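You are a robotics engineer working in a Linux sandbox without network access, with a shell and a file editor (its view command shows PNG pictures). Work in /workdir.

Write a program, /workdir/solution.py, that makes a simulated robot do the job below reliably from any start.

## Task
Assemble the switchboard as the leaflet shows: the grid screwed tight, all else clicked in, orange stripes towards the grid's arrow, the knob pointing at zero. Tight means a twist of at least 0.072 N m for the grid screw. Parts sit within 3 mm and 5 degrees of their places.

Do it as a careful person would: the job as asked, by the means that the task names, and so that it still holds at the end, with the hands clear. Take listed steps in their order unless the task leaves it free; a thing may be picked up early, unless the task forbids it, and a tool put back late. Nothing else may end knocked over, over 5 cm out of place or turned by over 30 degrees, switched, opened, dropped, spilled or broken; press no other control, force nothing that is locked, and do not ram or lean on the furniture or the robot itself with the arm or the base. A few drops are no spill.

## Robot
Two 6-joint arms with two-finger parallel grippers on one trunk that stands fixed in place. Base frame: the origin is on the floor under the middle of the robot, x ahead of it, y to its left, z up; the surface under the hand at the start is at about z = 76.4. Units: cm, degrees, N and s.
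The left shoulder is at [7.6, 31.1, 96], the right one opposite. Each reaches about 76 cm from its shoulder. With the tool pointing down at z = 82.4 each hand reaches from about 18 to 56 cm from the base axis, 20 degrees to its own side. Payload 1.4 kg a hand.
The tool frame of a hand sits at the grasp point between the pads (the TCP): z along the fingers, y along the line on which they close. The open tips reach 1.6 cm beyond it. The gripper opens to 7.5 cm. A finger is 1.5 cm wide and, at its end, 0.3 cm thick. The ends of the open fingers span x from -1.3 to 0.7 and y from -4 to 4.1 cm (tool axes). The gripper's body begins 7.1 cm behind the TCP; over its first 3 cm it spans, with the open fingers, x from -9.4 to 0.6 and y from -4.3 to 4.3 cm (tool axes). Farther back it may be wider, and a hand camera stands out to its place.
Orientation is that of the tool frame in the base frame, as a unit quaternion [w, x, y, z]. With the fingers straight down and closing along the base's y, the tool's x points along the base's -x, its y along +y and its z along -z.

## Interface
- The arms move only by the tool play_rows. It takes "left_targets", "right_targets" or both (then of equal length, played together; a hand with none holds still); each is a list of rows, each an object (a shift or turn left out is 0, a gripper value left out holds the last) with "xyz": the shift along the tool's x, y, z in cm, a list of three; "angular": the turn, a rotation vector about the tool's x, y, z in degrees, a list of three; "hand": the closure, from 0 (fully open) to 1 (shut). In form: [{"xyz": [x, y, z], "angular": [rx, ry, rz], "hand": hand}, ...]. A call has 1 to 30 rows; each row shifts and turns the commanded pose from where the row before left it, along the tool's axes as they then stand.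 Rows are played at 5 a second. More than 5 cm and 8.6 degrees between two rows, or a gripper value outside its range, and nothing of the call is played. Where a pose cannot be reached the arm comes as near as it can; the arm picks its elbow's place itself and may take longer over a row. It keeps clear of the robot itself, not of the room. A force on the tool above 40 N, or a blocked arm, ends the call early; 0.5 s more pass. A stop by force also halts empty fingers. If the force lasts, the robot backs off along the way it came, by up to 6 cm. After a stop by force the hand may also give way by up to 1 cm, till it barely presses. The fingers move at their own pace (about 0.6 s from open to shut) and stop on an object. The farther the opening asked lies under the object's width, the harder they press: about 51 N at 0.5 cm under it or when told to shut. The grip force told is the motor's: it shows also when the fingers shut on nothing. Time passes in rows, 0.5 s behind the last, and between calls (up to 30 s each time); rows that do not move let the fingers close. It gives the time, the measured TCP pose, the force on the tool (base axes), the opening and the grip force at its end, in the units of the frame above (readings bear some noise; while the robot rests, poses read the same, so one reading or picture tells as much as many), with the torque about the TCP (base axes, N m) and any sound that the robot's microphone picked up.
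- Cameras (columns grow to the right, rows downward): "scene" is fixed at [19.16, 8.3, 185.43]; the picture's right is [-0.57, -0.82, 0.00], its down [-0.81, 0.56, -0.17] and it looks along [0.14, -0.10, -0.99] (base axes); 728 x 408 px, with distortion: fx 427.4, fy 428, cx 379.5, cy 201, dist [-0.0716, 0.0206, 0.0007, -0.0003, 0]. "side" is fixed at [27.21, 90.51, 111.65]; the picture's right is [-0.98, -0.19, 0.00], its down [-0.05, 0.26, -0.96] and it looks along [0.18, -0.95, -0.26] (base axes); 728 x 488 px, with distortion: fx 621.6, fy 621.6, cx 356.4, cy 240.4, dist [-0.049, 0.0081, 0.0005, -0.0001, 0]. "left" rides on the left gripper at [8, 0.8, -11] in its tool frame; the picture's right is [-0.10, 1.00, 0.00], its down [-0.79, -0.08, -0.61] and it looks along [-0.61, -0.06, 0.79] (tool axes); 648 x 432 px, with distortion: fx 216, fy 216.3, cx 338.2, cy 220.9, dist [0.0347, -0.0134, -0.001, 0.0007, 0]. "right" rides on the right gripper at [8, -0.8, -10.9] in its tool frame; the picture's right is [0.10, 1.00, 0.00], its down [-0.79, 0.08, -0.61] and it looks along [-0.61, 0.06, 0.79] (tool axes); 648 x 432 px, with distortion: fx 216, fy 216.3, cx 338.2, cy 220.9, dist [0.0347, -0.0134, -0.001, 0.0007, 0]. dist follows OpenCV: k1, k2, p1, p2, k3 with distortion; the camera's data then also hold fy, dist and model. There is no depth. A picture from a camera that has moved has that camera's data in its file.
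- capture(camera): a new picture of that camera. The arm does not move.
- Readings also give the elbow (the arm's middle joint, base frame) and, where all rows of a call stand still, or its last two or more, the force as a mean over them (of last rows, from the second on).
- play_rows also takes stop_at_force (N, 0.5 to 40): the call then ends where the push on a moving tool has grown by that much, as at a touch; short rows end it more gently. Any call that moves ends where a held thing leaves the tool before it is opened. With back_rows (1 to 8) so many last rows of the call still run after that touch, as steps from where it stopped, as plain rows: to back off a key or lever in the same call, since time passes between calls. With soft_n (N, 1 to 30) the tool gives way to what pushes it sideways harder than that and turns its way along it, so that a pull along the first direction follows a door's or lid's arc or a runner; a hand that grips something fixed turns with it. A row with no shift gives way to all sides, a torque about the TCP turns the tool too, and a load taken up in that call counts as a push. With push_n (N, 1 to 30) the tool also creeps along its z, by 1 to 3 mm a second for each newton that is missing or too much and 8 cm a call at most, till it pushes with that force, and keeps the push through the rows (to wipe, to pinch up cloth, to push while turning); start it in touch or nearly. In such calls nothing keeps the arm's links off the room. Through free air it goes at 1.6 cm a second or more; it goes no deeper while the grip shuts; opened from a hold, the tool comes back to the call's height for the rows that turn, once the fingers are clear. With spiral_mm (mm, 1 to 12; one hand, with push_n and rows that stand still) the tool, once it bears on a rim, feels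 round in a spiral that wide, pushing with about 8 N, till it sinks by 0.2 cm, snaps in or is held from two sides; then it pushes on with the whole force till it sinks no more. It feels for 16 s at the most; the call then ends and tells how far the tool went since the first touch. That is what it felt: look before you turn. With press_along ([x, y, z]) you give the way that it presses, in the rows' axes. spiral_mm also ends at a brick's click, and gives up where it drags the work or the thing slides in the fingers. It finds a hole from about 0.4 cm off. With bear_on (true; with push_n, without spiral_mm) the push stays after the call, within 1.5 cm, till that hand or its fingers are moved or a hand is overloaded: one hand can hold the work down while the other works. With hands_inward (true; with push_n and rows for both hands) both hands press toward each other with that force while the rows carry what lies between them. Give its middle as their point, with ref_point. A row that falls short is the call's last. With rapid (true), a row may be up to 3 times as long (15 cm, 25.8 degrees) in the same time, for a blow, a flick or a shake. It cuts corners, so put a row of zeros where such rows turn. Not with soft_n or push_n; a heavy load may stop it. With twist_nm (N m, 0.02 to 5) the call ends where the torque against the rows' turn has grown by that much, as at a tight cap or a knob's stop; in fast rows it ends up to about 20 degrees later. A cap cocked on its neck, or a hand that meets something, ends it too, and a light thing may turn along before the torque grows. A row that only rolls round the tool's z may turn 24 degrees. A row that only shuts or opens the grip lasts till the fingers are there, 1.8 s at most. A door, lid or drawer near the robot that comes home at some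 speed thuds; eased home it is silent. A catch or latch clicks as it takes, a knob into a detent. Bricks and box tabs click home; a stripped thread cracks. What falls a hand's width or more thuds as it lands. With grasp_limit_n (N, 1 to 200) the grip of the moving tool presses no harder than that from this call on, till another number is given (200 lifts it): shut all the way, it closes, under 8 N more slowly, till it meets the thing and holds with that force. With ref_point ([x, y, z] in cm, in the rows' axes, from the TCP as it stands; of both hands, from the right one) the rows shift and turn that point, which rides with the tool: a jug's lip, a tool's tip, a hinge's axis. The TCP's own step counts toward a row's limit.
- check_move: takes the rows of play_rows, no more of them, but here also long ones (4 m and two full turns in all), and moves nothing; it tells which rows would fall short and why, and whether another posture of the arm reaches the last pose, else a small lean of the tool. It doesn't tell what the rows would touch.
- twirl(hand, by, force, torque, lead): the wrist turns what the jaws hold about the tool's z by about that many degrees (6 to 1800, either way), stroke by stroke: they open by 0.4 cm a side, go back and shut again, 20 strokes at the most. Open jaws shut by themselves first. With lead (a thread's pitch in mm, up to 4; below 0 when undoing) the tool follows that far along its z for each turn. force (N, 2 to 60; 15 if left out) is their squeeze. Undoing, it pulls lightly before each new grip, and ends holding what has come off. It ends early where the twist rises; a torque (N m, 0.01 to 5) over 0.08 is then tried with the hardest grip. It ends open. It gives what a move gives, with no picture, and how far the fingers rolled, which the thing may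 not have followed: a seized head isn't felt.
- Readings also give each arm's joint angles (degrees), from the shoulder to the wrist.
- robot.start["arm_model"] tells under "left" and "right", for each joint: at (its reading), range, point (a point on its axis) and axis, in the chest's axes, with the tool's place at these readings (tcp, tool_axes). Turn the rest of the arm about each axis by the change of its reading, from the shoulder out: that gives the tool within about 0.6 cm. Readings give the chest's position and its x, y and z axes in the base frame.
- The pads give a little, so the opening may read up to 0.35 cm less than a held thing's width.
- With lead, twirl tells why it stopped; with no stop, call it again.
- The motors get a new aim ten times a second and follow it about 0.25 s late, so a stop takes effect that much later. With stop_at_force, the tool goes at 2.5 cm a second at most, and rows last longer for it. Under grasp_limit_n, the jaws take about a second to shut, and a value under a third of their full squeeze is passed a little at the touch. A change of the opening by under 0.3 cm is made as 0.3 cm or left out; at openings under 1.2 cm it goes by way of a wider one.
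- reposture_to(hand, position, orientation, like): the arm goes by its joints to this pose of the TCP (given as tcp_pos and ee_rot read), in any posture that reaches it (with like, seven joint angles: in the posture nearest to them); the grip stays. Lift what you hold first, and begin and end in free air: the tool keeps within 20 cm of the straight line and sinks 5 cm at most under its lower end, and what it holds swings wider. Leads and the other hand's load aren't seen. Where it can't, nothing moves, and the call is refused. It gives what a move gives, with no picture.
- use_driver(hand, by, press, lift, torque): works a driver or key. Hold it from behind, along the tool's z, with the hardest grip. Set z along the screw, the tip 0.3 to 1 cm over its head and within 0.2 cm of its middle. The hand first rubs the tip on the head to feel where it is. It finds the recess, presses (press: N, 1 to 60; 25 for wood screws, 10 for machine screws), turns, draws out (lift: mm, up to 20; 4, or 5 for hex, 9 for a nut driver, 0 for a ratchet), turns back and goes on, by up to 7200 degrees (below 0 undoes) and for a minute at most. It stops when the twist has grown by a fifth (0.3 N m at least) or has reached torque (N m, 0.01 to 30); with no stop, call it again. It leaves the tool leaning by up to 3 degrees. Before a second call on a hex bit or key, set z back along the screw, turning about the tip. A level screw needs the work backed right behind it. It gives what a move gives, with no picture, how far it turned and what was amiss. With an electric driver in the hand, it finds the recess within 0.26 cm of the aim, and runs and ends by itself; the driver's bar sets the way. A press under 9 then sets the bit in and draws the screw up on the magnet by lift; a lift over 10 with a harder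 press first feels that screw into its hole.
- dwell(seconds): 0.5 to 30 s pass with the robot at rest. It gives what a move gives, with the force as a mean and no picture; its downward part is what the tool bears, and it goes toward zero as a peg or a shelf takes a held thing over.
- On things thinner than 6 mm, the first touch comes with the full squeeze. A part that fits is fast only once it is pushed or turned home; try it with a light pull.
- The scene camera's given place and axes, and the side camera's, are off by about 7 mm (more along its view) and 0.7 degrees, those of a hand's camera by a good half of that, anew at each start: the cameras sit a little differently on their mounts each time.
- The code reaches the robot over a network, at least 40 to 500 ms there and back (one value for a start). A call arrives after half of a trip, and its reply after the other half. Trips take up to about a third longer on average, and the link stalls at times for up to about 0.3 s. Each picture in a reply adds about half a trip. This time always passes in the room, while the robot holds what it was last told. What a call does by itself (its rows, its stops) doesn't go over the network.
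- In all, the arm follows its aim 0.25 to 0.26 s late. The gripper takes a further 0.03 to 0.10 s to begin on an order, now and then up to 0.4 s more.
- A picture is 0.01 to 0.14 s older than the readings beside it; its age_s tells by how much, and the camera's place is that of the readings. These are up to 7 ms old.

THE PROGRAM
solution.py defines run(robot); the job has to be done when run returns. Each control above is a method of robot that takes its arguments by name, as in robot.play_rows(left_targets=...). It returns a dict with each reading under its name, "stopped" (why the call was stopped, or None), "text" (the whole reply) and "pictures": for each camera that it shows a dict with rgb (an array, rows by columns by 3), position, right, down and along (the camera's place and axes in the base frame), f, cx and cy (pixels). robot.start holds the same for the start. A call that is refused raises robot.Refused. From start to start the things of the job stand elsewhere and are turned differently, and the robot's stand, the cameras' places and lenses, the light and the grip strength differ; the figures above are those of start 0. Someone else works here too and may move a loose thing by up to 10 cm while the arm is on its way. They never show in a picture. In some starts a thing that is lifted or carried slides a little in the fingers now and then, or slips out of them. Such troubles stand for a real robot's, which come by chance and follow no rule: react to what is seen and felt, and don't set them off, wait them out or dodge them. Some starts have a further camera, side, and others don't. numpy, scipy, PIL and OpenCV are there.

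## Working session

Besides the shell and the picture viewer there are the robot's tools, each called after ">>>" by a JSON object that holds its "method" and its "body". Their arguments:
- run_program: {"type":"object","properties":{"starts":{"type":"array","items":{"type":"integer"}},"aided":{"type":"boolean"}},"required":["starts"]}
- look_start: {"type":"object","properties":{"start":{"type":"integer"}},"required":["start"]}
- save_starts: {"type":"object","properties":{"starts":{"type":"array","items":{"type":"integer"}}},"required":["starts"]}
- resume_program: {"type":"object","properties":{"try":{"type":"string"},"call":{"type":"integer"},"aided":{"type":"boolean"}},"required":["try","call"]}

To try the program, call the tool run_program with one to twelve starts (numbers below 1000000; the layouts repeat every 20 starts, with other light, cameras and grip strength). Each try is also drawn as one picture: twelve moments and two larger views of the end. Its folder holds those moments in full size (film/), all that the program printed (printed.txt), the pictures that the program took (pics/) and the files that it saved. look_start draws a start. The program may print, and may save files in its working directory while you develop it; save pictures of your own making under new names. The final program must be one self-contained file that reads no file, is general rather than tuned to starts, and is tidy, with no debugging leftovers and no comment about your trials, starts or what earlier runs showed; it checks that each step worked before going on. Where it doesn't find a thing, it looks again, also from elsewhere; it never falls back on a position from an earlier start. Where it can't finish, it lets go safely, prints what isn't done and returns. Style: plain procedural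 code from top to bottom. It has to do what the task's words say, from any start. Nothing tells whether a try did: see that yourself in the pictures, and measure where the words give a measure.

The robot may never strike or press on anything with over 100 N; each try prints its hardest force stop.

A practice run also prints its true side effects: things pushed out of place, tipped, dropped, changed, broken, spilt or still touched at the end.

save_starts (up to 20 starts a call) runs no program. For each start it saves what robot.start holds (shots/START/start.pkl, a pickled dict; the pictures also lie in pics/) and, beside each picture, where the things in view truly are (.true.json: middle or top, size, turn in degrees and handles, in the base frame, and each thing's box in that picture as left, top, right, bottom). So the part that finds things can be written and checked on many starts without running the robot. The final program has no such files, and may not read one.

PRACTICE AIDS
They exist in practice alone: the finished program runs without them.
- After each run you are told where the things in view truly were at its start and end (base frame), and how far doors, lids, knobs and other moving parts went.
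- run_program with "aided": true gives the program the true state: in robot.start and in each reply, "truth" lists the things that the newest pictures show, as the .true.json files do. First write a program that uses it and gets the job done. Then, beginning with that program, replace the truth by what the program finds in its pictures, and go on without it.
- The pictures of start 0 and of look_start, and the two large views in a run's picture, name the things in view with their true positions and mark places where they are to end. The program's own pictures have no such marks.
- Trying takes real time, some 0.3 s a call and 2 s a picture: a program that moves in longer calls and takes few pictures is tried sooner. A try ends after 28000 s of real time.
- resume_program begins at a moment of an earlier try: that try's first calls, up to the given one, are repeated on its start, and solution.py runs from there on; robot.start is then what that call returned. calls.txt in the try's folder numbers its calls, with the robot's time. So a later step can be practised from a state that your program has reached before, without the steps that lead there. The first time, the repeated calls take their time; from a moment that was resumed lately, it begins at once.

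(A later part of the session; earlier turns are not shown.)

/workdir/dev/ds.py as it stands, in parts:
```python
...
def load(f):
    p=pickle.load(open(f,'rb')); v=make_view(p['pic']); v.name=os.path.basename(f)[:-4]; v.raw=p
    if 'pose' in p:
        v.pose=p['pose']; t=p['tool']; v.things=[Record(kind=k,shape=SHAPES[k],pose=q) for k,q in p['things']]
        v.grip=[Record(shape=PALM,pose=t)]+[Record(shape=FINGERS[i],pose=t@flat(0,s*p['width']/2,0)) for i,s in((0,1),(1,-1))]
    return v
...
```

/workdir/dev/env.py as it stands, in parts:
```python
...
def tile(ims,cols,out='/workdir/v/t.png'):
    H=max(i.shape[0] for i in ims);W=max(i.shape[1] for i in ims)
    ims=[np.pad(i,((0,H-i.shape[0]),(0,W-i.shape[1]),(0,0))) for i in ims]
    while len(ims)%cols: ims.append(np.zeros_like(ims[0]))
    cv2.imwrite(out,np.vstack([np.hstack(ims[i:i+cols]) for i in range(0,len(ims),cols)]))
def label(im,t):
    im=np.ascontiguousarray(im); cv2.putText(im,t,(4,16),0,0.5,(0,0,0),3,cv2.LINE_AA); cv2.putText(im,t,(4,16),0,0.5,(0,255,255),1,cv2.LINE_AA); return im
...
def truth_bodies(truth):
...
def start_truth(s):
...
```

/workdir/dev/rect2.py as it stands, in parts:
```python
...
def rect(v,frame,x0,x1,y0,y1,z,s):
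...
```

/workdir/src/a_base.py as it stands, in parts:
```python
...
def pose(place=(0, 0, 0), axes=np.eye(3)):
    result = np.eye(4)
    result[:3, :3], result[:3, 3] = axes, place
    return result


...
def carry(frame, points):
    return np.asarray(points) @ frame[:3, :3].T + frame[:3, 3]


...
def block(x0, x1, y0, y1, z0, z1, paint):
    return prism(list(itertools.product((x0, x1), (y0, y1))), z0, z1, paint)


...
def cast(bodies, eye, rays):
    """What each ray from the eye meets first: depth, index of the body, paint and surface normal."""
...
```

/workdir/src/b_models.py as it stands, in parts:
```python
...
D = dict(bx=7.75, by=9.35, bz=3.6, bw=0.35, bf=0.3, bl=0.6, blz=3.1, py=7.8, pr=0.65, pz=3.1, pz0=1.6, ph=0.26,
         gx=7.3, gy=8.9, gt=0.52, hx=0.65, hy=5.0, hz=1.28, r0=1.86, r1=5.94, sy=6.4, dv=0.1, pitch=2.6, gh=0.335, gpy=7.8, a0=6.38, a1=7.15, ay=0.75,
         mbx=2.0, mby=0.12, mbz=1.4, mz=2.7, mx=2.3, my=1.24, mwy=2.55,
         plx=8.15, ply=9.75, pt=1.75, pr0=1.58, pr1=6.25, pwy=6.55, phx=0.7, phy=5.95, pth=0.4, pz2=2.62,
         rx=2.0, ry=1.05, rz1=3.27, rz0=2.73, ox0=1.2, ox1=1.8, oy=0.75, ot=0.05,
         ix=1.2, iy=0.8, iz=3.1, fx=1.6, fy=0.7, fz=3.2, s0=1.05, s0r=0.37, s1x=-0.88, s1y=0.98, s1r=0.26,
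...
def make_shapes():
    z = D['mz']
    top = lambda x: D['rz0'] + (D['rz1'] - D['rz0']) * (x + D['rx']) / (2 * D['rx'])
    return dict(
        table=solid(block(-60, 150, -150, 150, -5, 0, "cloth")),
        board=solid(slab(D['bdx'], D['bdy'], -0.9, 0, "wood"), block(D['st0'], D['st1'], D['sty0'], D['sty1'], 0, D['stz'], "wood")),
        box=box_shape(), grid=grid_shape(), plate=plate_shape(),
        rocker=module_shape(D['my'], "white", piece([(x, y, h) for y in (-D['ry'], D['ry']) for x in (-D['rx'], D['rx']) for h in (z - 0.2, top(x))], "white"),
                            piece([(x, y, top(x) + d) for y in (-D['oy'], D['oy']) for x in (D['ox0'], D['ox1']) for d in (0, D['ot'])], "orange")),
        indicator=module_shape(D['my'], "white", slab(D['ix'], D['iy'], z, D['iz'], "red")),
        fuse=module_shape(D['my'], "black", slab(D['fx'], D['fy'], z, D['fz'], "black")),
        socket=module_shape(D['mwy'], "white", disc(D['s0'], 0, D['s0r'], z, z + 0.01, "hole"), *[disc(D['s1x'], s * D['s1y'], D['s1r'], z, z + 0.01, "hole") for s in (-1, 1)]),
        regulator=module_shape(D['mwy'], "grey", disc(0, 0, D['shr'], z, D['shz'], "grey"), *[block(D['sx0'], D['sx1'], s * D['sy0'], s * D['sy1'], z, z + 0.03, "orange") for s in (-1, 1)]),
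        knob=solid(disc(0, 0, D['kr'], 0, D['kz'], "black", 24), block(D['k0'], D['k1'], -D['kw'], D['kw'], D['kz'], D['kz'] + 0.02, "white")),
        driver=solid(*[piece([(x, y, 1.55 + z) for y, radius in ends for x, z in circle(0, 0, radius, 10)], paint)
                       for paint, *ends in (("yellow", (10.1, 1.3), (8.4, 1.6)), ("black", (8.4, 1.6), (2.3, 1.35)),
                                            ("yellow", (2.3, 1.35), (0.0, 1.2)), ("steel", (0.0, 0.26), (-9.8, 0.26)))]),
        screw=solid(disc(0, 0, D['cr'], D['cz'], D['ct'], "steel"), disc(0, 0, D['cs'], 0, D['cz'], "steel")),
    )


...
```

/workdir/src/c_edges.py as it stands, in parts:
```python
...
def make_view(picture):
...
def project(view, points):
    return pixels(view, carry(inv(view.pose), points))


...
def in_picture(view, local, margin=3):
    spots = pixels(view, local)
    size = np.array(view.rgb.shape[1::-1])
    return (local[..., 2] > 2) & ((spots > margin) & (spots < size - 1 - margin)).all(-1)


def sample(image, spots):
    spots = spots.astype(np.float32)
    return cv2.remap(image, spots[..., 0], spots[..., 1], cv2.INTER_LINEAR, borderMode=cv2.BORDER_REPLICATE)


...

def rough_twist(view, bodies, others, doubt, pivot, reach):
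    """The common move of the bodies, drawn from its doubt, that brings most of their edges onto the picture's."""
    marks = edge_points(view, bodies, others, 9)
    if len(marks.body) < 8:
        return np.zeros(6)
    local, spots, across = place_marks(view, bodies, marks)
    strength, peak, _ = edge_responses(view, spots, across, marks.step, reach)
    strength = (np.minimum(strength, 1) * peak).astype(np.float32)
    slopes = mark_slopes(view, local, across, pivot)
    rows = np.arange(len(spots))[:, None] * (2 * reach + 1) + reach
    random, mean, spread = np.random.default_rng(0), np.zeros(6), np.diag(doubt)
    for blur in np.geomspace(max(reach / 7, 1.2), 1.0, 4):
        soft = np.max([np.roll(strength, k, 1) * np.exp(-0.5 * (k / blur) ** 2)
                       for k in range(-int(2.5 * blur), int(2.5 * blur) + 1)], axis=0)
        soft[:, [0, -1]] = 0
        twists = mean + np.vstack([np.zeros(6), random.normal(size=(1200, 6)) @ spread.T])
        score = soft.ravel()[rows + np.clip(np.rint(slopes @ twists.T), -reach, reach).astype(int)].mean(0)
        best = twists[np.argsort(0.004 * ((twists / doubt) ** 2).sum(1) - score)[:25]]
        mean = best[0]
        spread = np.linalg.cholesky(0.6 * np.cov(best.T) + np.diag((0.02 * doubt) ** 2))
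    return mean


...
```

```bash
cd /workdir && ls runs/016_start4 && python3 dev/sheet.py runs/016_start4/0[1-6]*.pkl -c 3 -s 0.9 && python3 tab2.py | cut -c1-330 | head -50
```

```text
01scene.pkl
02survey.pkl
03survey.pkl
04survey.pkl
05survey.pkl
06survey.pkl
07screw.pkl
08screw.pkl
09screw.pkl
10screw.pkl
11indicator.pkl
12indicator.pkl
13fuse.pkl
14fuse.pkl
15socket.pkl
16socket.pkl
17regulator.pkl
18regulator.pkl
19knob.pkl
20knob.pkl
cal.state
calls.txt
film
film.png
log.txt
pics
printed.txt
solution.py
truth.pk
 0 side box [44.5, 7.0, 79.1] -90.0 | fuse(39,-22,78.5;-3,90) fan r(46,-22,79.1;-90,0) red i(32,-28,78.3;180,78) knob(47,-14,78.1;-170,0) three(29,-18,77.8;57,0)
 1 side box [39.5, 7.0, 79.1] -90.0 | fuse(27,-20,78.2;-180,87) fan r(41,-22,79.1;-90,0) screw(63,4,76.7;156,78) red i(40,-28,78.5;-123,90) knob(41,-10,78.1;-90,0) switc(45,7,77.2;-90,0) three(25,-12,77.8;7,0)
 2 side box [44.0, -11.6, 79.1] -89.0 | fuse(46,-42,78.5;67,90) fan r(32,-46,78.8;164,13) red i(33,-29,78.5;148,90) knob(41,-28,78.1;78,0) switc(50,-12,77.2;-89,0) three(43,-35,78.7;-45,0)
 3 side box [39.5, 2.0, 79.1] -90.0 | fuse(31,-22,78.5;144,90) fan r(40,-25,79.1;-95,0) screw(63,-11,77.2;-62,180) red i(26,-14,78.2;180,82) knob(40,-19,78.1;-14,0) switc(45,2,77.2;-90,0) three(33,-30,78.7;-84,0)
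 4 side box [34.8, 7.4, 79.1] -90.0 | fuse(20,-15,77.6;-155,90) fan r(37,-22,79.1;-90,0) red i(20,-8,77.6;25,90) knob(26,-16,78.1;100,0) switc(40,7,77.2;-90,0) three(18,-24,77.8;91,0)
 5 side box [39.5, -13.0, 79.1] -90.0 | fuse(26,-43,77.6;167,90) fan r(41,-42,79.1;-90,0) screw(59,-15,77.6;-9,78) red i(26,-28,78.0;166,68) knob(42,-27,78.1;19,0) switc(45,-13,77.2;-90,0) three(34,-42,78.7;-90,0)
 6 side box [39.5, 2.0, 79.1] -90.0 | fuse(24,-14,77.6;-113,90) fan r(40,-29,79.1;69,0) screw(63,-2,76.7;-117,78) screw(63,-6,77.2;-33,180) red i(26,-27,78.1;170,90) knob(37,-12,78.1;26,0) switc(45,2,77.2;-90,0) three(34,-27,78.7;-90,0)
 7 side box [39.5, 7.0, 79.1] -90.0 | fuse(26,-8,78.1;-164,90) fan r(36,-9,79.1;154,0) red i(26,-23,78.1;180,87) knob(31,-16,78.1;168,0) switc(45,7,77.2;-90,0) three(41,-28,78.7;-64,0)
 8 side box [39.5, -13.0, 79.1] -90.0 | fuse(34,-44,78.5;-16,90) fan r(41,-42,79.1;-90,0) screw(63,-15,77.2;-21,180) screw(64,-22,77.1;79,113) red i(34,-34,78.5;139,90) knob(40,-33,78.1;34,0) switc(45,-13,77.2;-90,0) three(26,-40,78.3;-59,11)
 9 side box [44.5, 2.0, 79.1] -90.0 | fuse(31,-30,78.2;-180,87) fan r(46,-25,79.1;81,0) screw(67,-5,77.2;-45,30) red i(37,-24,78.5;84,90) knob(40,-14,78.1;-154,0) switc(50,2,77.2;-90,0) three(30,-20,77.8;-80,0)
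10 side box [39.5, -13.0, 79.1] -90.0 | fuse(29,-35,78.5;-56,90) fan r(41,-46,79.1;-74,0) screw(62,-27,77.6;37,78) screw(64,-20,77.1;-1,108) red i(30,-27,78.5;171,90) knob(41,-30,78.1;-90,0) switc(45,-13,77.2;-90,0) three(33,-44,78.7;-104,0)
11 side box [34.5, 7.0, 79.1] -90.0 | fuse(33,-29,78.5;108,90) fan r(36,-22,79.1;-90,0) screw(56,1,77.6;121,78) red i(22,-28,78.2;180,71) knob(33,-12,78.1;-70,0) switc(40,7,77.2;-90,0) three(24,-15,78.7;-9,0)
12 side box [39.8, -4.6, 79.1] -90.0 | fuse(24,-39,77.6;-152,90) fan r(36,-26,79.1;134,0) screw(62,-6,77.7;161,77) red i(25,-26,77.6;77,90) knob(42,-25,78.1;25,0) switc(45,-5,77.2;-90,0) three(34,-36,78.7;40,0)
13 side box [44.5, 2.0, 79.1] -90.0 | fuse(35,-19,78.5;-11,90) fan r(41,-25,79.1;-94,0) red i(37,-12,78.5;130,90) knob(44,-18,78.1;-76,0) switc(50,2,77.2;-90,0) three(32,-30,78.4;-9,14)
14 side box [39.5, 2.0, 79.1] -90.0 | fuse(43,-34,78.5;-7,90) fan r(23,-19,78.2;-109,0) red i(36,-34,78.5;-148,90) knob(34,-19,78.1;-140,0) switc(45,2,77.2;-90,0) three(32,-27,78.7;-90,0)
15 side box [49.5, -13.0, 79.1] -90.0 | fuse(50,-37,78.5;76,90) fan r(51,-45,79.1;78,0) screw(68,-26,77.6;-89,78) screw(72,-17,77.6;55,78) red i(39,-44,78.5;179,90) knob(51,-28,78.1;-115,0) switc(55,-13,77.2;-90,0) three(35,-33,77.8;2,0)
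16 side box [33.0, -11.7, 79.1] -87.0 | fuse(31,-28,78.5;-1,90) fan r(36,-41,79.1;-87,0) screw(52,-24,77.6;-132,78) screw(56,-22,77.6;64,78) red i(21,-32,78.1;-158,92) knob(35,-34,78.1;3,0) switc(38,-11,77.2;-87,0) three(24,-43,78.7;54,0)
17 side box [37.8, -5.3, 79.1] -89.0 | fuse(24,-23,77.6;-87,90) fan r(39,-39,79.1;119,0) red i(31,-31,78.5;-159,90) knob(40,-23,78.1;-89,0) switc(43,-5,77.2;-89,0) three(30,-41,78.7;-155,0)
18 side box [34.5, -8.0, 79.1] -90.0 | fuse(34,-30,78.5;-90,90) fan r(29,-24,79.1;0,0) red i(24,-43,78.5;-179,90) knob(34,-22,78.1;78,0) switc(40,-8,77.2;-90,0) switc(69,-8,89.7;-90,0) three(21,-32,78.3;174,13)
19 side box [33.2, 7.7, 79.1] -88.0 | fuse(35,-18,78.5;40,90) fan r(35,-10,79.1;24,0) screw(56,4,77.2;74,180) screw(58,-2,76.7;-49,78) red i(19,-22,77.9;172,180) knob(26,-6,78.1;44,0) switc(39,8,77.2;-88,0) three(31,-28,78.7;-16,0)
20 side box [44.5, 7.0, 79.1] -90.0 | fuse(39,-22,78.5;-3,90) fan r(46,-22,79.1;-90,0) red i(32,-28,78.3;180,78) knob(47,-14,78.1;-170,0) switc(50,7,77.2;-90,0) three(29,-18,77.8;57,0)
21 side box [39.5, 7.0, 79.1] -90.0 | fuse(27,-20,78.2;-180,87) fan r(41,-22,79.1;-90,0) screw(63,4,76.7;156,78) red i(40,-28,78.5;-123,90) knob(41,-10,78.1;-90,0) switc(45,7,77.2;-90,0) three(25,-12,77.8;7,0)
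22 side box [44.0, -11.6, 79.1] -89.0 | fuse(46,-42,78.5;67,90) fan r(32,-46,78.8;164,13) red i(33,-29,78.5;148,90) knob(41,-28,78.1;78,0) switc(50,-12,77.2;-89,0) three(43,-35,78.7;-45,0)
23 side box [39.5, 2.0, 79.1] -90.0 | fuse(31,-22,78.5;144,90) fan r(40,-25,79.1;-95,0) screw(63,-11,77.2;-62,180) red i(26,-14,78.2;180,82) knob(40,-19,78.1;-14,0) switc(45,2,77.2;-90,0) three(33,-30,78.7;-84,0)
24 side box [34.8, 7.4, 79.1] -90.0 | fuse(20,-15,77.6;-155,90) fan r(37,-22,79.1;-90,0) red i(20,-8,77.6;25,90) knob(26,-16,78.1;100,0) switc(40,7,77.2;-90,0) three(18,-24,77.8;91,0)
25 side box [39.5, -13.0, 79.1] -90.0 | fuse(26,-43,77.6;167,90) fan r(41,-42,79.1;-90,0) screw(59,-15,77.6;-9,78) red i(26,-28,78.0;166,68) knob(42,-27,78.1;20,0) switc(45,-13,77.2;-90,0) three(34,-42,78.7;-90,0)
26 side box [39.5, 2.0, 79.1] -90.0 | fuse(24,-14,77.6;-113,90) fan r(40,-29,79.1;69,0) screw(63,-6,77.2;-33,180) red i(26,-27,78.1;170,90) knob(37,-12,78.1;26,0) switc(45,2,77.2;-90,0) three(34,-27,78.7;-90,0)
27 side box [39.5, 7.0, 79.1] -90.0 | fuse(26,-8,78.1;-164,90) fan r(36,-9,79.1;154,0) red i(26,-23,78.1;180,87) knob(31,-16,78.1;169,0) switc(45,7,77.2;-90,0) three(41,-28,78.7;-64,0)
28 side box [39.5, -13.0, 79.1] -90.0 | fuse(34,-44,78.5;-16,90) fan r(41,-42,79.1;-90,0) screw(63,-15,77.2;-21,180) screw(64,-22,77.1;79,113) red i(34,-34,78.5;139,90) knob(40,-33,78.1;34,0) switc(45,-13,77.2;-90,0) three(26,-40,78.3;-59,11)
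29 side box [44.5, 2.0, 79.1] -90.0 | fuse(31,-30,78.2;-180,87) fan r(46,-25,79.1;81,0) screw(67,-5,77.2;-45,30) red i(37,-24,78.5;84,90) knob(40,-14,78.1;-154,0) switc(50,2,77.2;-90,0) three(30,-20,77.8;-80,0)
30 side box [39.5, -13.0, 79.1] -90.0 | fuse(29,-35,78.5;-56,90) fan r(41,-46,79.1;-74,0) screw(64,-20,77.1;-1,108) red i(30,-27,78.5;171,90) knob(41,-30,78.1;-90,0) switc(45,-13,77.2;-90,0) three(33,-44,78.7;-104,0)
31 side box [34.5, 7.0, 79.1] -90.0 | fuse(33,-29,78.5;108,90) fan r(36,-22,79.1;-90,0) screw(56,1,77.6;121,78) red i(22,-28,78.2;180,71) knob(33,-12,78.1;-70,0) switc(40,7,77.2;-90,0) three(24,-15,78.7;-9,0)
32 side box [39.8, -4.6, 79.1] -90.0 | fuse(24,-39,77.6;-152,90) fan r(36,-26,79.1;134,0) screw(62,-6,77.7;161,77) red i(25,-26,77.6;77,90) knob(42,-25,78.1;25,0) switc(45,-5,77.2;-90,0) three(34,-36,78.7;40,0)
33 side box [44.5, 2.0, 79.1] -90.0 | fuse(35,-19,78.5;-11,90) fan r(41,-25,79.1;-94,0) red i(37,-12,78.5;130,90) knob(44,-18,78.1;-76,0) switc(50,2,77.2;-90,0) three(32,-30,78.4;-9,14)
34 side box [39.5, 2.0, 79.1] -90.0 | fuse(43,-34,78.5;-7,90) fan r(23,-19,78.2;-109,0) red i(36,-34,78.5;-148,90) knob(34,-19,78.1;-140,0) switc(45,2,77.2;-90,0) three(32,-27,78.7;-90,0)
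35 side box [49.5, -13.0, 79.1] -90.0 | fuse(50,-37,78.5;76,90) fan r(51,-45,79.1;78,0) screw(68,-26,77.6;-89,78) screw(72,-17,77.6;55,78) red i(39,-44,78.5;179,90) knob(51,-28,78.1;-115,0) switc(55,-13,77.2;-90,0) three(35,-33,77.8;2,0)
36 side box [33.0, -11.7, 79.1] -87.0 | fuse(31,-28,78.5;-1,90) fan r(36,-41,79.1;-87,0) screw(52,-24,77.6;-132,78) screw(56,-22,77.6;64,78) red i(21,-32,78.1;-158,92) knob(35,-34,78.1;3,0) switc(38,-11,77.2;-87,0) three(24,-43,78.7;54,0)
37 side box [37.8, -5.3, 79.1] -89.0 | fuse(24,-23,77.6;-87,90) fan r(39,-39,79.1;119,0) red i(31,-31,78.5;-159,90) knob(40,-23,78.1;-89,0) switc(43,-5,77.2;-89,0) three(30,-41,78.7;-155,0)
38 side box [34.5, -8.0, 79.1] -90.0 | fuse(34,-30,78.5;-90,90) fan r(29,-24,79.1;0,0) red i(24,-43,78.5;-179,90) knob(34,-22,78.1;78,0) switc(40,-8,77.2;-90,0) three(21,-32,78.3;174,13)
39 side box [33.2, 7.7, 79.1] -88.0 | fuse(35,-18,78.5;40,90) fan r(35,-10,79.1;24,0) screw(56,4,77.2;74,180) screw(58,-2,76.7;-49,78) red i(19,-22,77.9;172,180) knob(26,-6,78.1;44,0) switc(39,8,77.2;-88,0) three(31,-28,78.7;-16,0)
```

View /workdir/v/t.png

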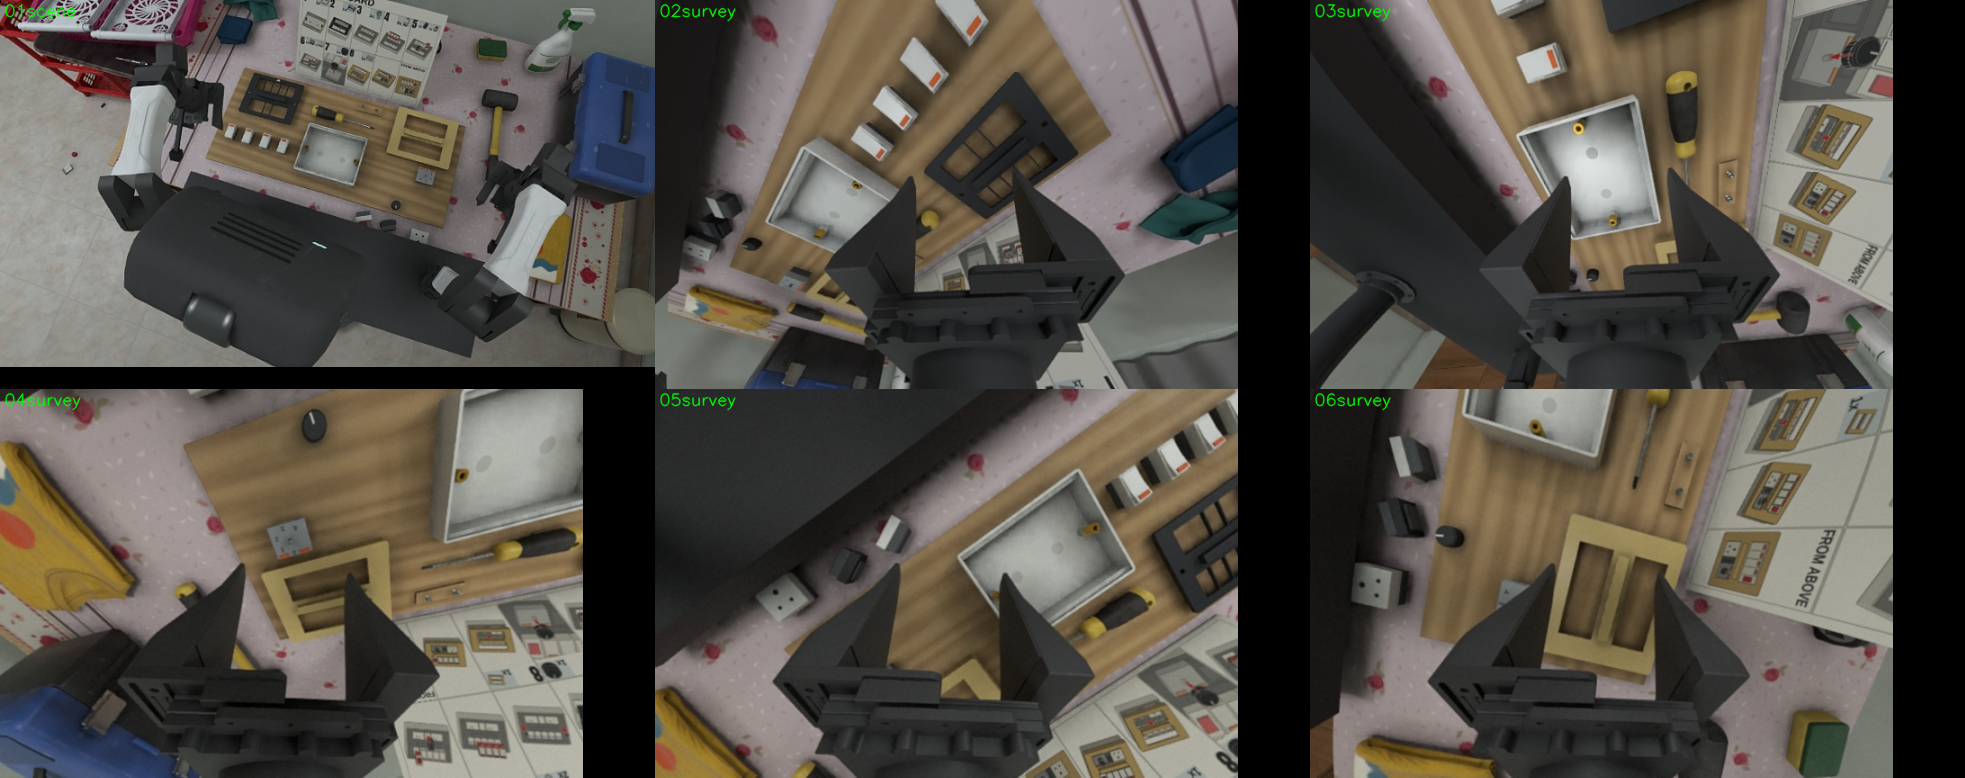

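```bash
cd /workdir && ls v | head -80; ls runs; ls runs/00[1-4]*/ | head -60
```

```text
D.pkl
P.npy
a.png
mounts.pkl
res.pkl
scene0.png
scene_a.png
scene_b.png
scene_c.png
side0.png
t.png
t2.png
t3.png
002_start0
003_start6
004_start18
004_start4
006_start1
006_start10
006_start16
006_start19
006_start5
006_start8
007_start3
008_start3
009_start3
010_start3
011_start3
012_start3
013_start3
014_start0
014_start1
014_start10
014_start13
014_start15
014_start16
014_start19
014_start2
014_start4
014_start5
014_start8
014_start9
015_start19
016_start0
016_start10
016_start15
016_start16
016_start2
016_start4
016_start5
016_start8
016_start9
runs/002_start0/:
calls.txt
film
film.png
hello.txt
pics
printed.txt
solution.py

runs/003_start6/:
pics

runs/004_start18/:
calls.txt
film
film.png
left00.pkl
left01.pkl
left02.pkl
left03.pkl
left04.pkl
left05.pkl
left06.pkl
left07.pkl
left08.pkl
left09.pkl
pics
printed.txt
right10.pkl
right11.pkl
right12.pkl
right13.pkl
right14.pkl
right15.pkl
right16.pkl
right17.pkl
right18.pkl
solution.py

runs/004_start4/:
calls.txt
film
film.png
left00.pkl
left01.pkl
left02.pkl
left03.pkl
left04.pkl
left05.pkl
left06.pkl
left07.pkl
left08.pkl
left09.pkl
left10.pkl
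left11.pkl
pics
printed.txt
right12.pkl
right13.pkl
right14.pkl
```

```bash
cd /workdir && cat > dev/leaf.py <<'EOF'
from ds import *
best=[]
for f in glob.glob('/workdir/runs/01[56]_*/*.pkl'):
    v=load(f)
    if not hasattr(v,'things'): continue
    b=[t for t in v.things if t.kind=='board'][0]
    P=carry(b.pose,(19.5+12.5*.62,0,-0.9+26.9*.62))
    l=carry(inv(v.pose),P)
    if in_picture(v,l,40):
        d,w,_,_=cast(v.grip,v.pose[:3,3],(P-v.pose[:3,3])[None])
        if w[0]<0: best.append((l[2],f))
best.sort(); print(best[:5])
ims=[]
for _,f in best[:4]:
    v=load(f); b=[t for t in v.things if t.kind=='board'][0]
    s,y=np.meshgrid(np.linspace(1.05,0,700),np.linspace(21.2,-21.2,960),indexing='ij')
    P=carry(b.pose,np.stack([19.45+12.55*s,y,-0.9+26.9*s],-1))
    ims.append(sample(v.rgb,project(v,P))[...,::-1].astype('u1'))
import PIL.Image
s=pickle.load(open('/workdir/shots/3/start.pkl','rb'))
tile(ims,2)
EOF
python3 dev/leaf.py
```

```text
[(np.float64(15.645766428334113), '/workdir/runs/016_start10/10screw.pkl'), (np.float64(22.62552982331465), '/workdir/runs/015_start19/03survey.pkl'), (np.float64(22.98323315229483), '/workdir/runs/016_start2/20knob.pkl'), (np.float64(25.442654773121824), '/workdir/runs/016_start16/14fuse.pkl'), (np.float64(25.675514185751993), '/workdir/runs/016_start16/02survey.pkl')]
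```

View /workdir/v/t.png

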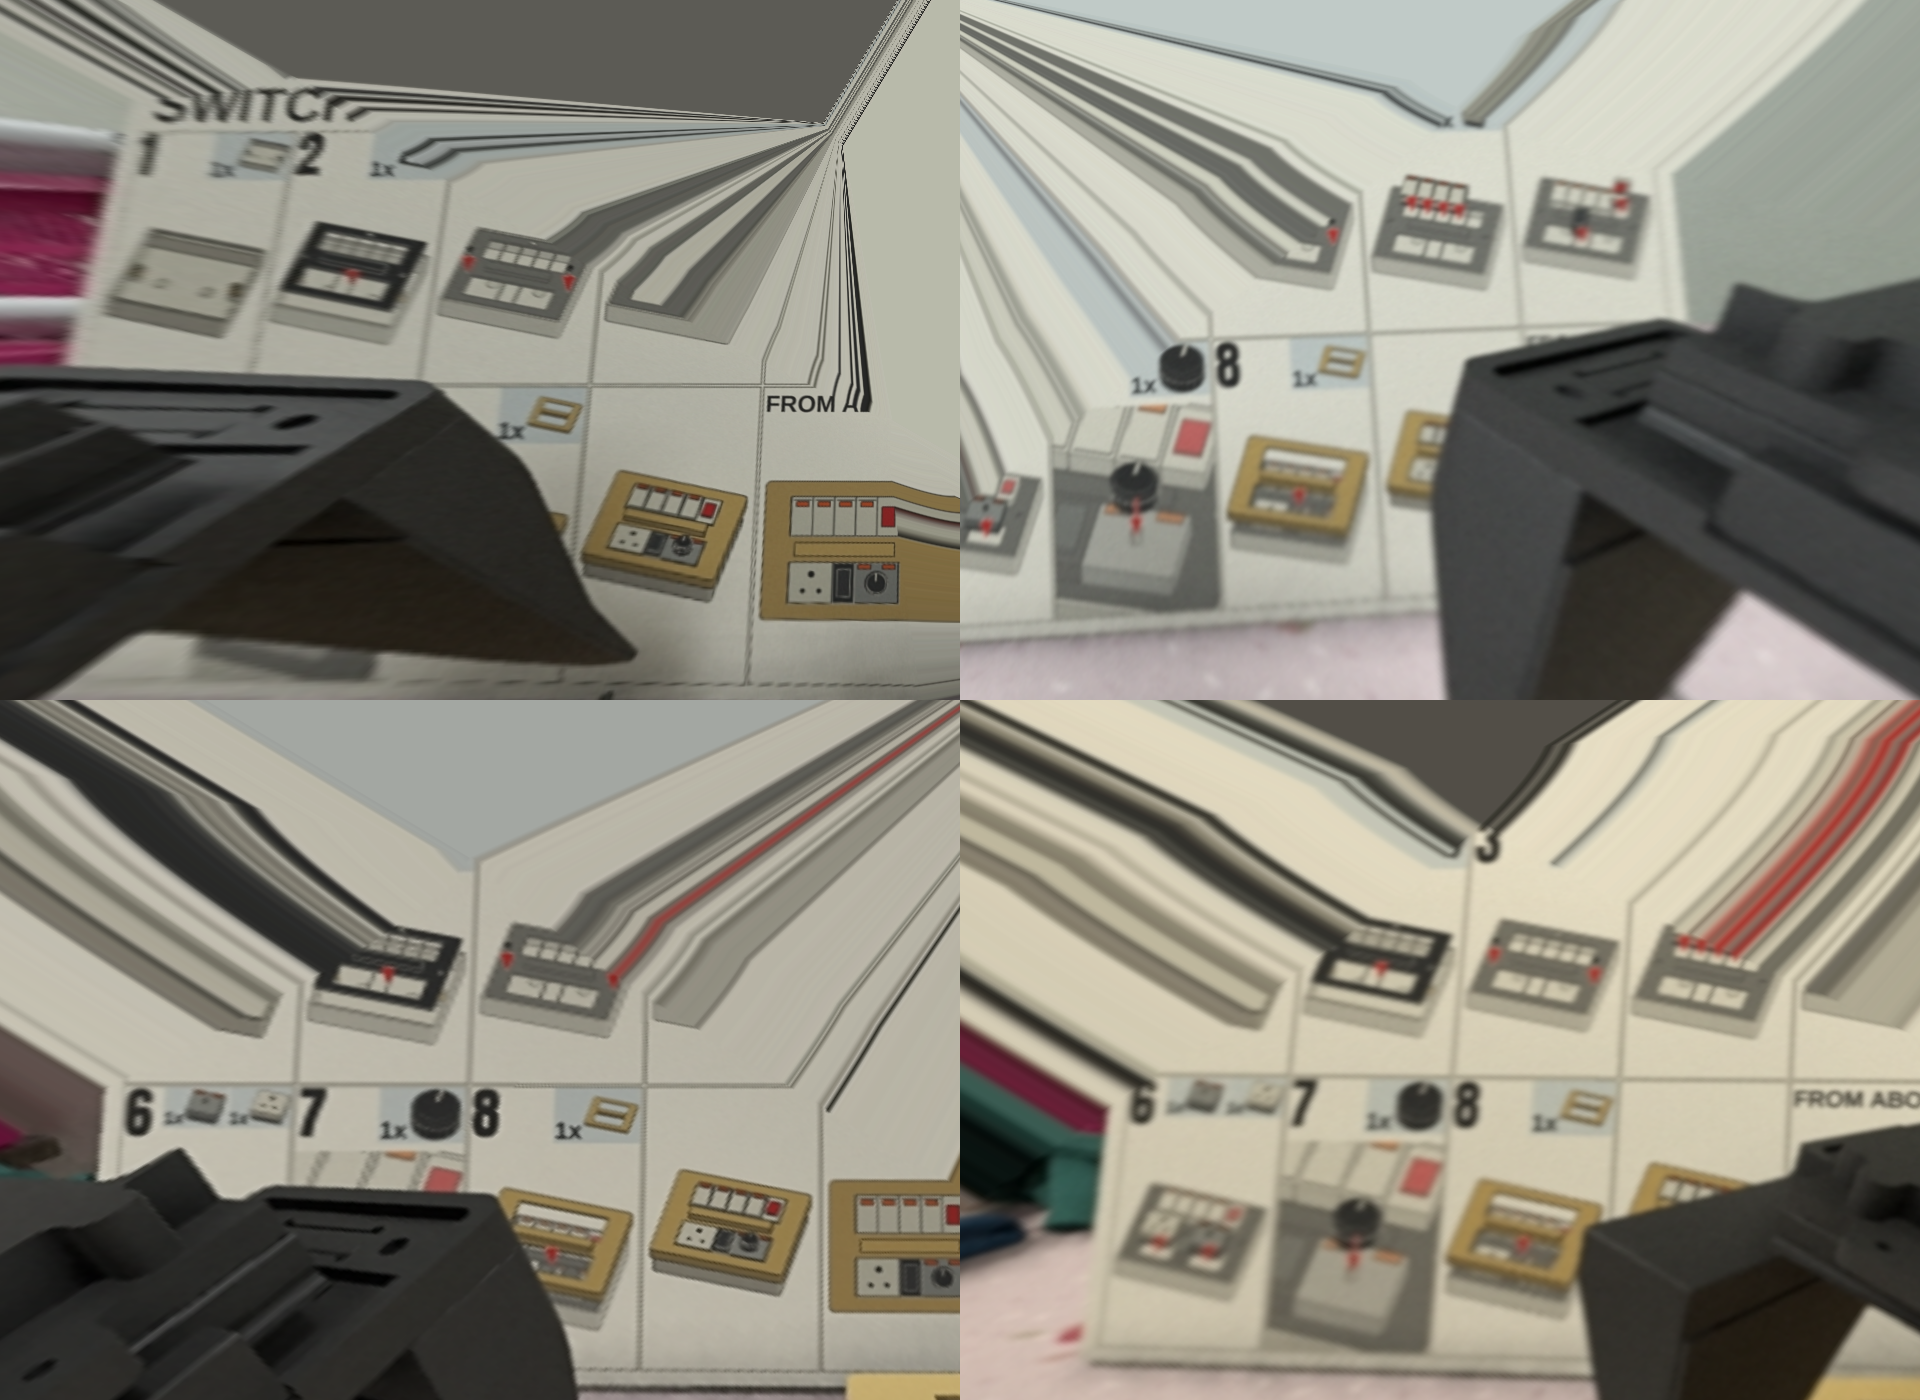

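```bash
cd /workdir && cat > dev/leaf.py <<'EOF'
from ds import *
best=[]
for f in glob.glob('/workdir/runs/01[56]_*/*.pkl'):
    v=load(f)
    if not hasattr(v,'things'): continue
    b=[t for t in v.things if t.kind=='board'][0]
    P=carry(b.pose,(19.5+12.5*.85,0,-0.9+26.9*.85))
    l=carry(inv(v.pose),P)
    if in_picture(v,l,25):
        d,w,_,_=cast(v.grip,v.pose[:3,3],(P-v.pose[:3,3])[None])
        if w[0]<0: best.append((l[2],f))
best.sort(); print(best[:5])
ims=[]
for _,f in best[:4]:
    v=load(f); b=[t for t in v.things if t.kind=='board'][0]
    s,y=np.meshgrid(np.linspace(1.05,0.4,440),np.linspace(12,-12,560),indexing='ij')
    P=carry(b.pose,np.stack([19.45+12.55*s,y,-0.9+26.9*s],-1))
    ims.append(sample(v.rgb,project(v,P))[...,::-1].astype('u1'))
for n in (3,1,7,12):
    s=pickle.load(open(f'/workdir/shots/{n}/start.pkl','rb')); v=make_view(s['pictures']['scene']); b=[t for t in truth_bodies(start_truth(n)) if t.kind=='board'][0]
    s,y=np.meshgrid(np.linspace(1.05,0.4,440),np.linspace(12,-12,560),indexing='ij')
    P=carry(b.pose,np.stack([19.45+12.55*s,y,-0.9+26.9*s],-1))
    ims.append(sample(v.rgb,project(v,P))[...,::-1].astype('u1'))
tile(ims,3)
EOF
python3 dev/leaf.py
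```

```text
[]
```

View /workdir/v/t.png

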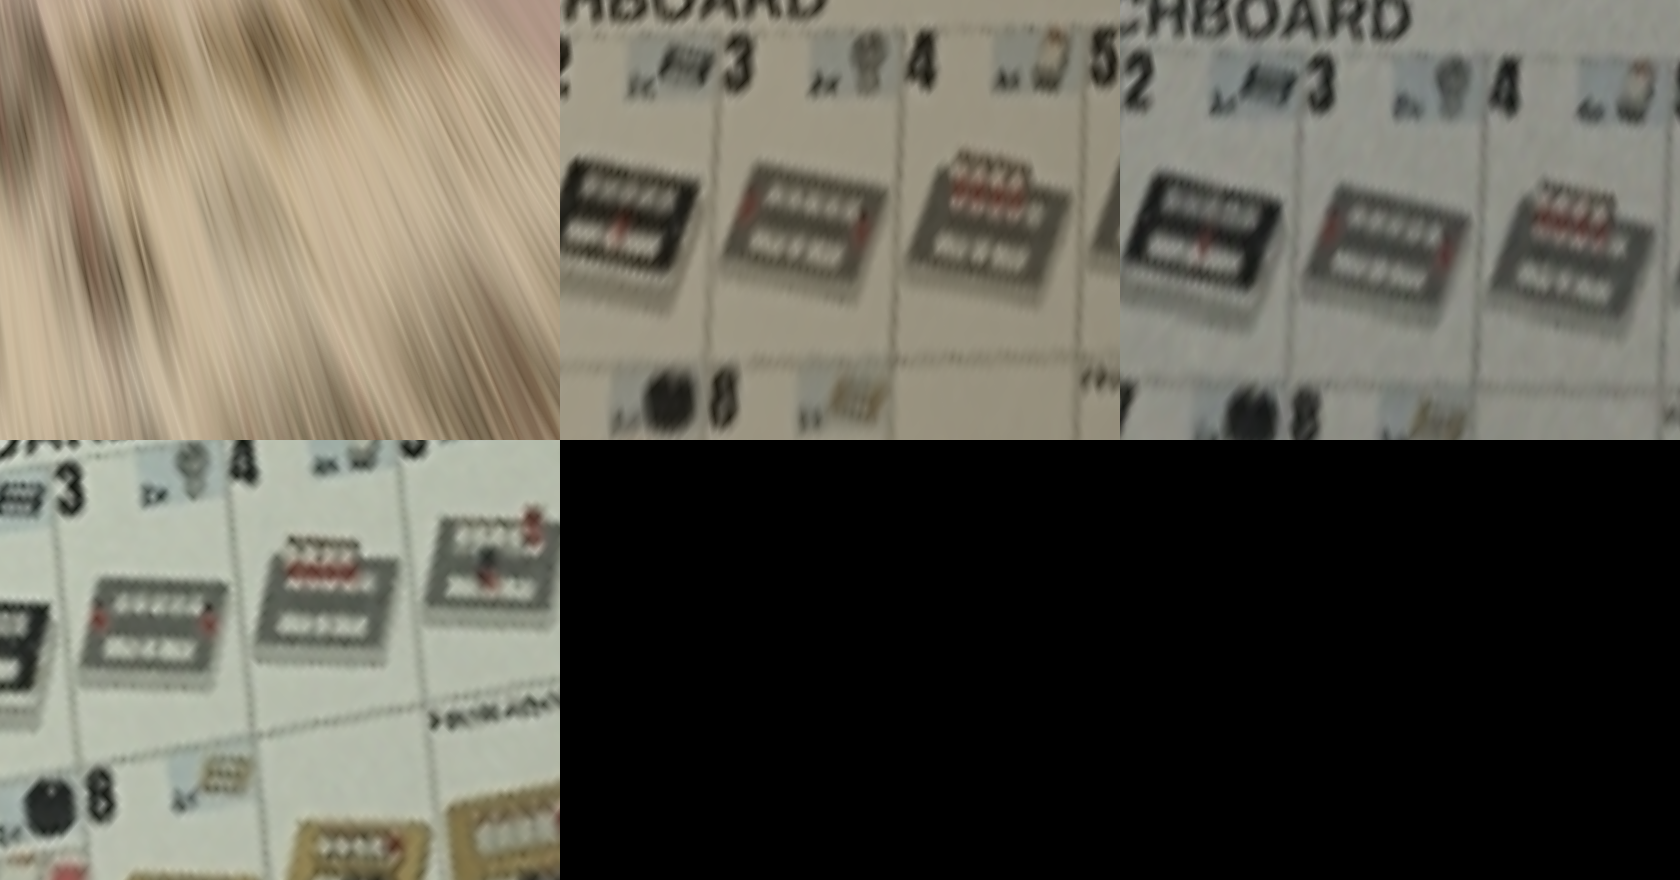

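```bash
cd /workdir; cat dev/rect2.py; ls runs/009_start3 runs/012_start3 runs/008_start3 | head -120 | tr '\n' ' '
```

```text
from ds import *
def rect(v,frame,x0,x1,y0,y1,z,s):
    X,Y=np.meshgrid(np.arange(x1,x0,-1/s),np.arange(y1,y0,-1/s),indexing='ij'); P=carry(frame,np.stack([X,Y,X*0+z],-1))
    im=sample(v.rgb,project(v,P)); im[~in_picture(v,carry(inv(v.pose),P),0)]=0; im=np.ascontiguousarray(im[...,::-1].astype('u1'))
    for x in range(int(np.ceil(x0)),int(x1)+1):
        r=int((x1-x)*s); cv2.line(im,(0,r),(12 if x%5 else 30,r),(255,0,0),1)
        if x%5==0: cv2.putText(im,str(x),(32,r+4),0,.4,(255,0,0),1)
    for y in range(int(np.ceil(y0)),int(y1)+1):
        c=int((y1-y)*s); cv2.line(im,(c,0),(c,6 if y%5 else 16),(255,0,0),1)
        if y%5==0: cv2.putText(im,str(y),(c-8,28),0,.4,(255,0,0),1)
    return im
if __name__=='__main__':
    ims=[]
    for r,n,reg in((10,'06',(12,24,-30,5,-.9)),(8,'06',(12,24,-30,5,-.9)),(4,'03',(12,24,-5,30,-.9)),(0,'03',(12,24,-5,30,-.9)),(10,'05',(-33,-21,-35,0,-.9)),(15,'05',(-33,-21,-35,0,-.9)),(4,'04',(2,14,-20,15,1.5)),(2,'03',(2,14,-20,15,1.5))):
        v=load(glob.glob(f'/workdir/runs/016_start{r}/{n}*.pkl')[0]); b=[t for t in v.things if t.kind=='board'][0]
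        ims.append(label(rect(v,b.pose,*reg,18),f'          {r}'))
    tile(ims,2)
runs/008_start3: 01.pkl 02pre.pkl 03down.pkl 04shut.pkl 05lifted.pkl 06over.pkl 07over2.pkl 08hover.pkl 09in.pkl 10in.pkl 11in.pkl 12in.pkl 13in.pkl 14open.pkl 15left.pkl 16side.pkl calls.txt film film.png log.txt pics printed.txt screw_hover.state screw_in.state solution.py  runs/009_start3: 01over.pkl 02down.pkl 03tw.pkl 04tw.pkl 05tw.pkl 06tw.pkl 07side.pkl calls.txt film film.png log.txt pics printed.txt screw_around.state solution.py  runs/012_start3: calls.txt end.state film film.png log.txt pics printed.txt solution.py 
```

```bash
cd /workdir && ls runs/007_start3 runs/013_start3 | tr '\n' ' '; cat > dev/t11.py <<'EOF'
from rect2 import *
ims=[]
for f in sorted(glob.glob('/workdir/runs/007_start3/*.pkl')):
    v=load(f)
    if not hasattr(v,'things') or v.raw['cam']!='left': continue
    b=[t for t in v.things if t.kind=='board'][0]; g=[t for t in v.things if t.kind=='grid'][0]
    if norm(carry(inv(b.pose),g.pose[:3,3])-(8,24.5,.8))>3: ims.append(label(rect(v,b.pose,-3,18,12,37,0.8,22),'      '+v.name))
tile(ims[:6],3)
EOF
python3 dev/t11.py
```

```text
runs/007_start3: 01.pkl 02.pkl 03.pkl 04.pkl 05.pkl 06.pkl 07pre.pkl 08down.pkl 09lifted.pkl 10side.pkl 11over.pkl 12over2.pkl 13touch.pkl 14pushed.pkl 15side.pkl 16left.pkl 17pre.pkl 18lifted.pkl 19over.pkl 20over2.pkl 21touch.pkl 22pushed.pkl 23left.pkl cal.state calls.txt film film.png grid_hover.state grid_in.state log.txt pics printed.txt rocker_hover.state rocker_in.state solution.py  runs/013_start3: calls.txt end.state film film.png log.txt pics printed.txt solution.py 
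```

View /workdir/v/t.png

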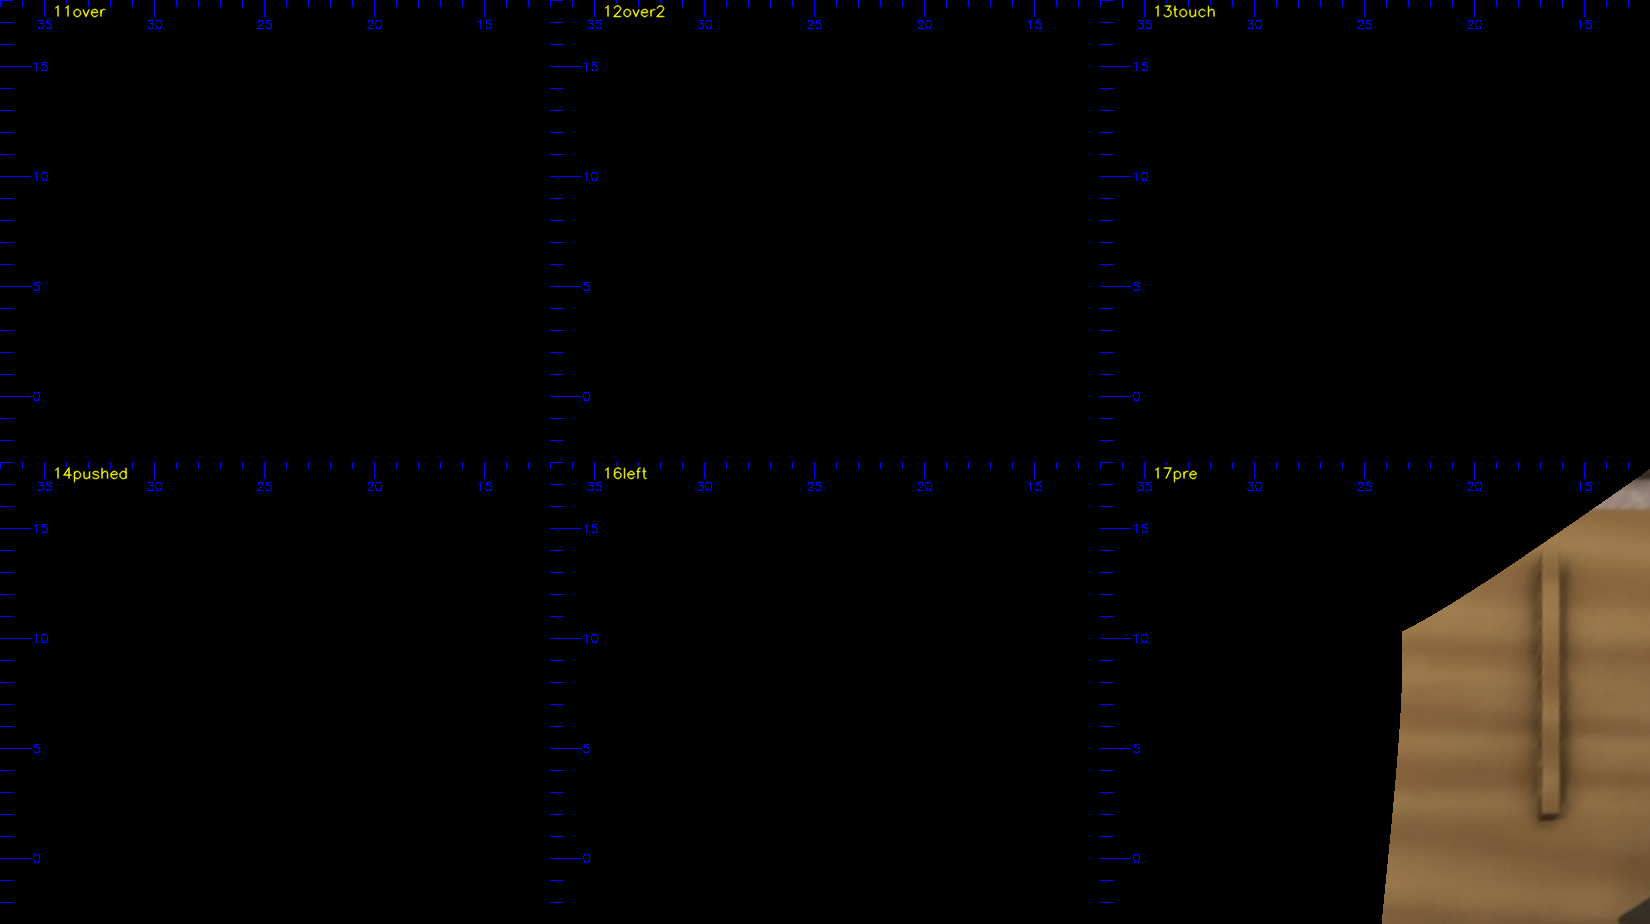

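```bash
cd /workdir && python3 - <<'EOF'
import re
p='src/b_models.py'; s=open(p).read()
s=s.replace("""block(D['st0'], D['st1'], D['sty0'], D['sty1'], 0, D['stz'], "wood")),""","""block(D['st0'], D['st1'], D['sty0'], D['sty1'], 0, D['stz'], "wood"),
                    *[block(2, 14, y - 0.4, y + 0.4, 0, 0.8, "wood") for y in (16.5, 32.5)]),""")
open(p,'w').write(s)
p='src/c_edges.py'; s=open(p).read()
s=s[:s.index("\n\ndef rough_twist")]
open(p,'w').write(s)
EOF
cat runs/016_start15/log.txt | cut -c1-200 | head -60; cat runs/016_start15/calls.txt | head -20
```

```text
mount 0.7790697674418605
mount 0.875968992248062
== state cal call 15
0.73 True
survey left t 15.1 grid:244/0.89 rocker:43/0.88 rocker:37/0.97 rocker:54/1.00 rocker:36/0.97 plate:33/0.82 board:158/0.97
0.54 True
survey left t 17.3 box:92/0.72 grid:253/0.93 rocker:42/1.00 rocker:70/0.93 rocker:85/0.99 rocker:88/0.99 plate:102/0.79 board:150/0.99
0.61 True
survey right t 25.1 box:45/0.87 socket:68/0.99 regulator:75/0.97 knob:49/0.80 plate:135/0.91 board:105/0.79
0.29 True
survey right t 27.4 box:159/0.85 rocker:28/0.93 socket:48/0.58 knob:73/0.92 plate:279/0.72 board:88/0.92
0.65 True
survey right t 30.3 box:60/0.92 grid:130/0.84 socket:104/0.89 regulator:87/0.77 knob:51/0.88 plate:43/0.72 board:136/0.93
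1.43 True
screw right t 32.4 box:122/0.92 grid:29/0.76 knob:136/0.75 plate:136/0.52 board:57/0.89
3.63 True
screw right t 34.1 box:279/0.85 knob:38/1.00 plate:88/0.53 board:46/0.89
0.93 True
screw right t 36.4 box:260/0.87 knob:71/0.99 board:53/0.94
2.4 True
screw right t 38.4 box:55/0.91 knob:135/0.96 plate:131/0.46 board:76/0.87
0.49 True
indicator right t 42.3 regulator:104/0.91 plate:231/0.63 board:108/0.77
1.67 True
indicator right t 44.1 regulator:92/0.76 plate:188/0.86 board:107/0.82
0.22 True
fuse right t 47.1 grid:61/0.49 socket:92/0.93 regulator:56/0.66 knob:90/0.68 plate:250/0.66 board:152/0.63
1.48 True
fuse right t 48.7 socket:69/0.87 regulator:115/0.70 knob:78/0.60 plate:382/0.60 board:122/0.95
0.39 True
socket right t 51.1 box:255/0.93 grid:66/0.62 socket:93/0.88 knob:146/0.76 plate:73/0.82 board:56/1.00
1.59 True
socket right t 53.4 box:66/0.89 socket:95/0.81 knob:106/0.96 plate:66/0.94 board:162/0.98
0.31 True
regulator right t 55.6 regulator:92/0.91 plate:380/0.56 board:157/0.85
1.68 True
regulator right t 57.9 socket:103/0.94 regulator:119/0.79 knob:63/0.78 plate:373/0.71 board:137/0.80
0.47 True
knob right t 60.3 box:337/0.94 grid:296/0.81 socket:118/0.70 knob:119/0.98 board:108/0.96
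2.08 True
knob right t 63.4 box:251/0.96 knob:138/0.76 plate:53/0.85 board:134/0.98
1 1.4 s play_rows
2 2.9 s play_rows
3 3.0 s capture
4 4.3 s play_rows
5 4.5 s capture
6 5.6 s play_rows
7 5.7 s capture
8 6.8 s play_rows
9 7.0 s capture
10 8.1 s play_rows
11 8.2 s capture
12 9.4 s play_rows
13 9.5 s capture
14 10.6 s play_rows
15 10.8 s capture
16 15.1 s play_rows
17 15.3 s capture
18 17.3 s play_rows
19 17.4 s capture
20 22.2 s play_rows
```

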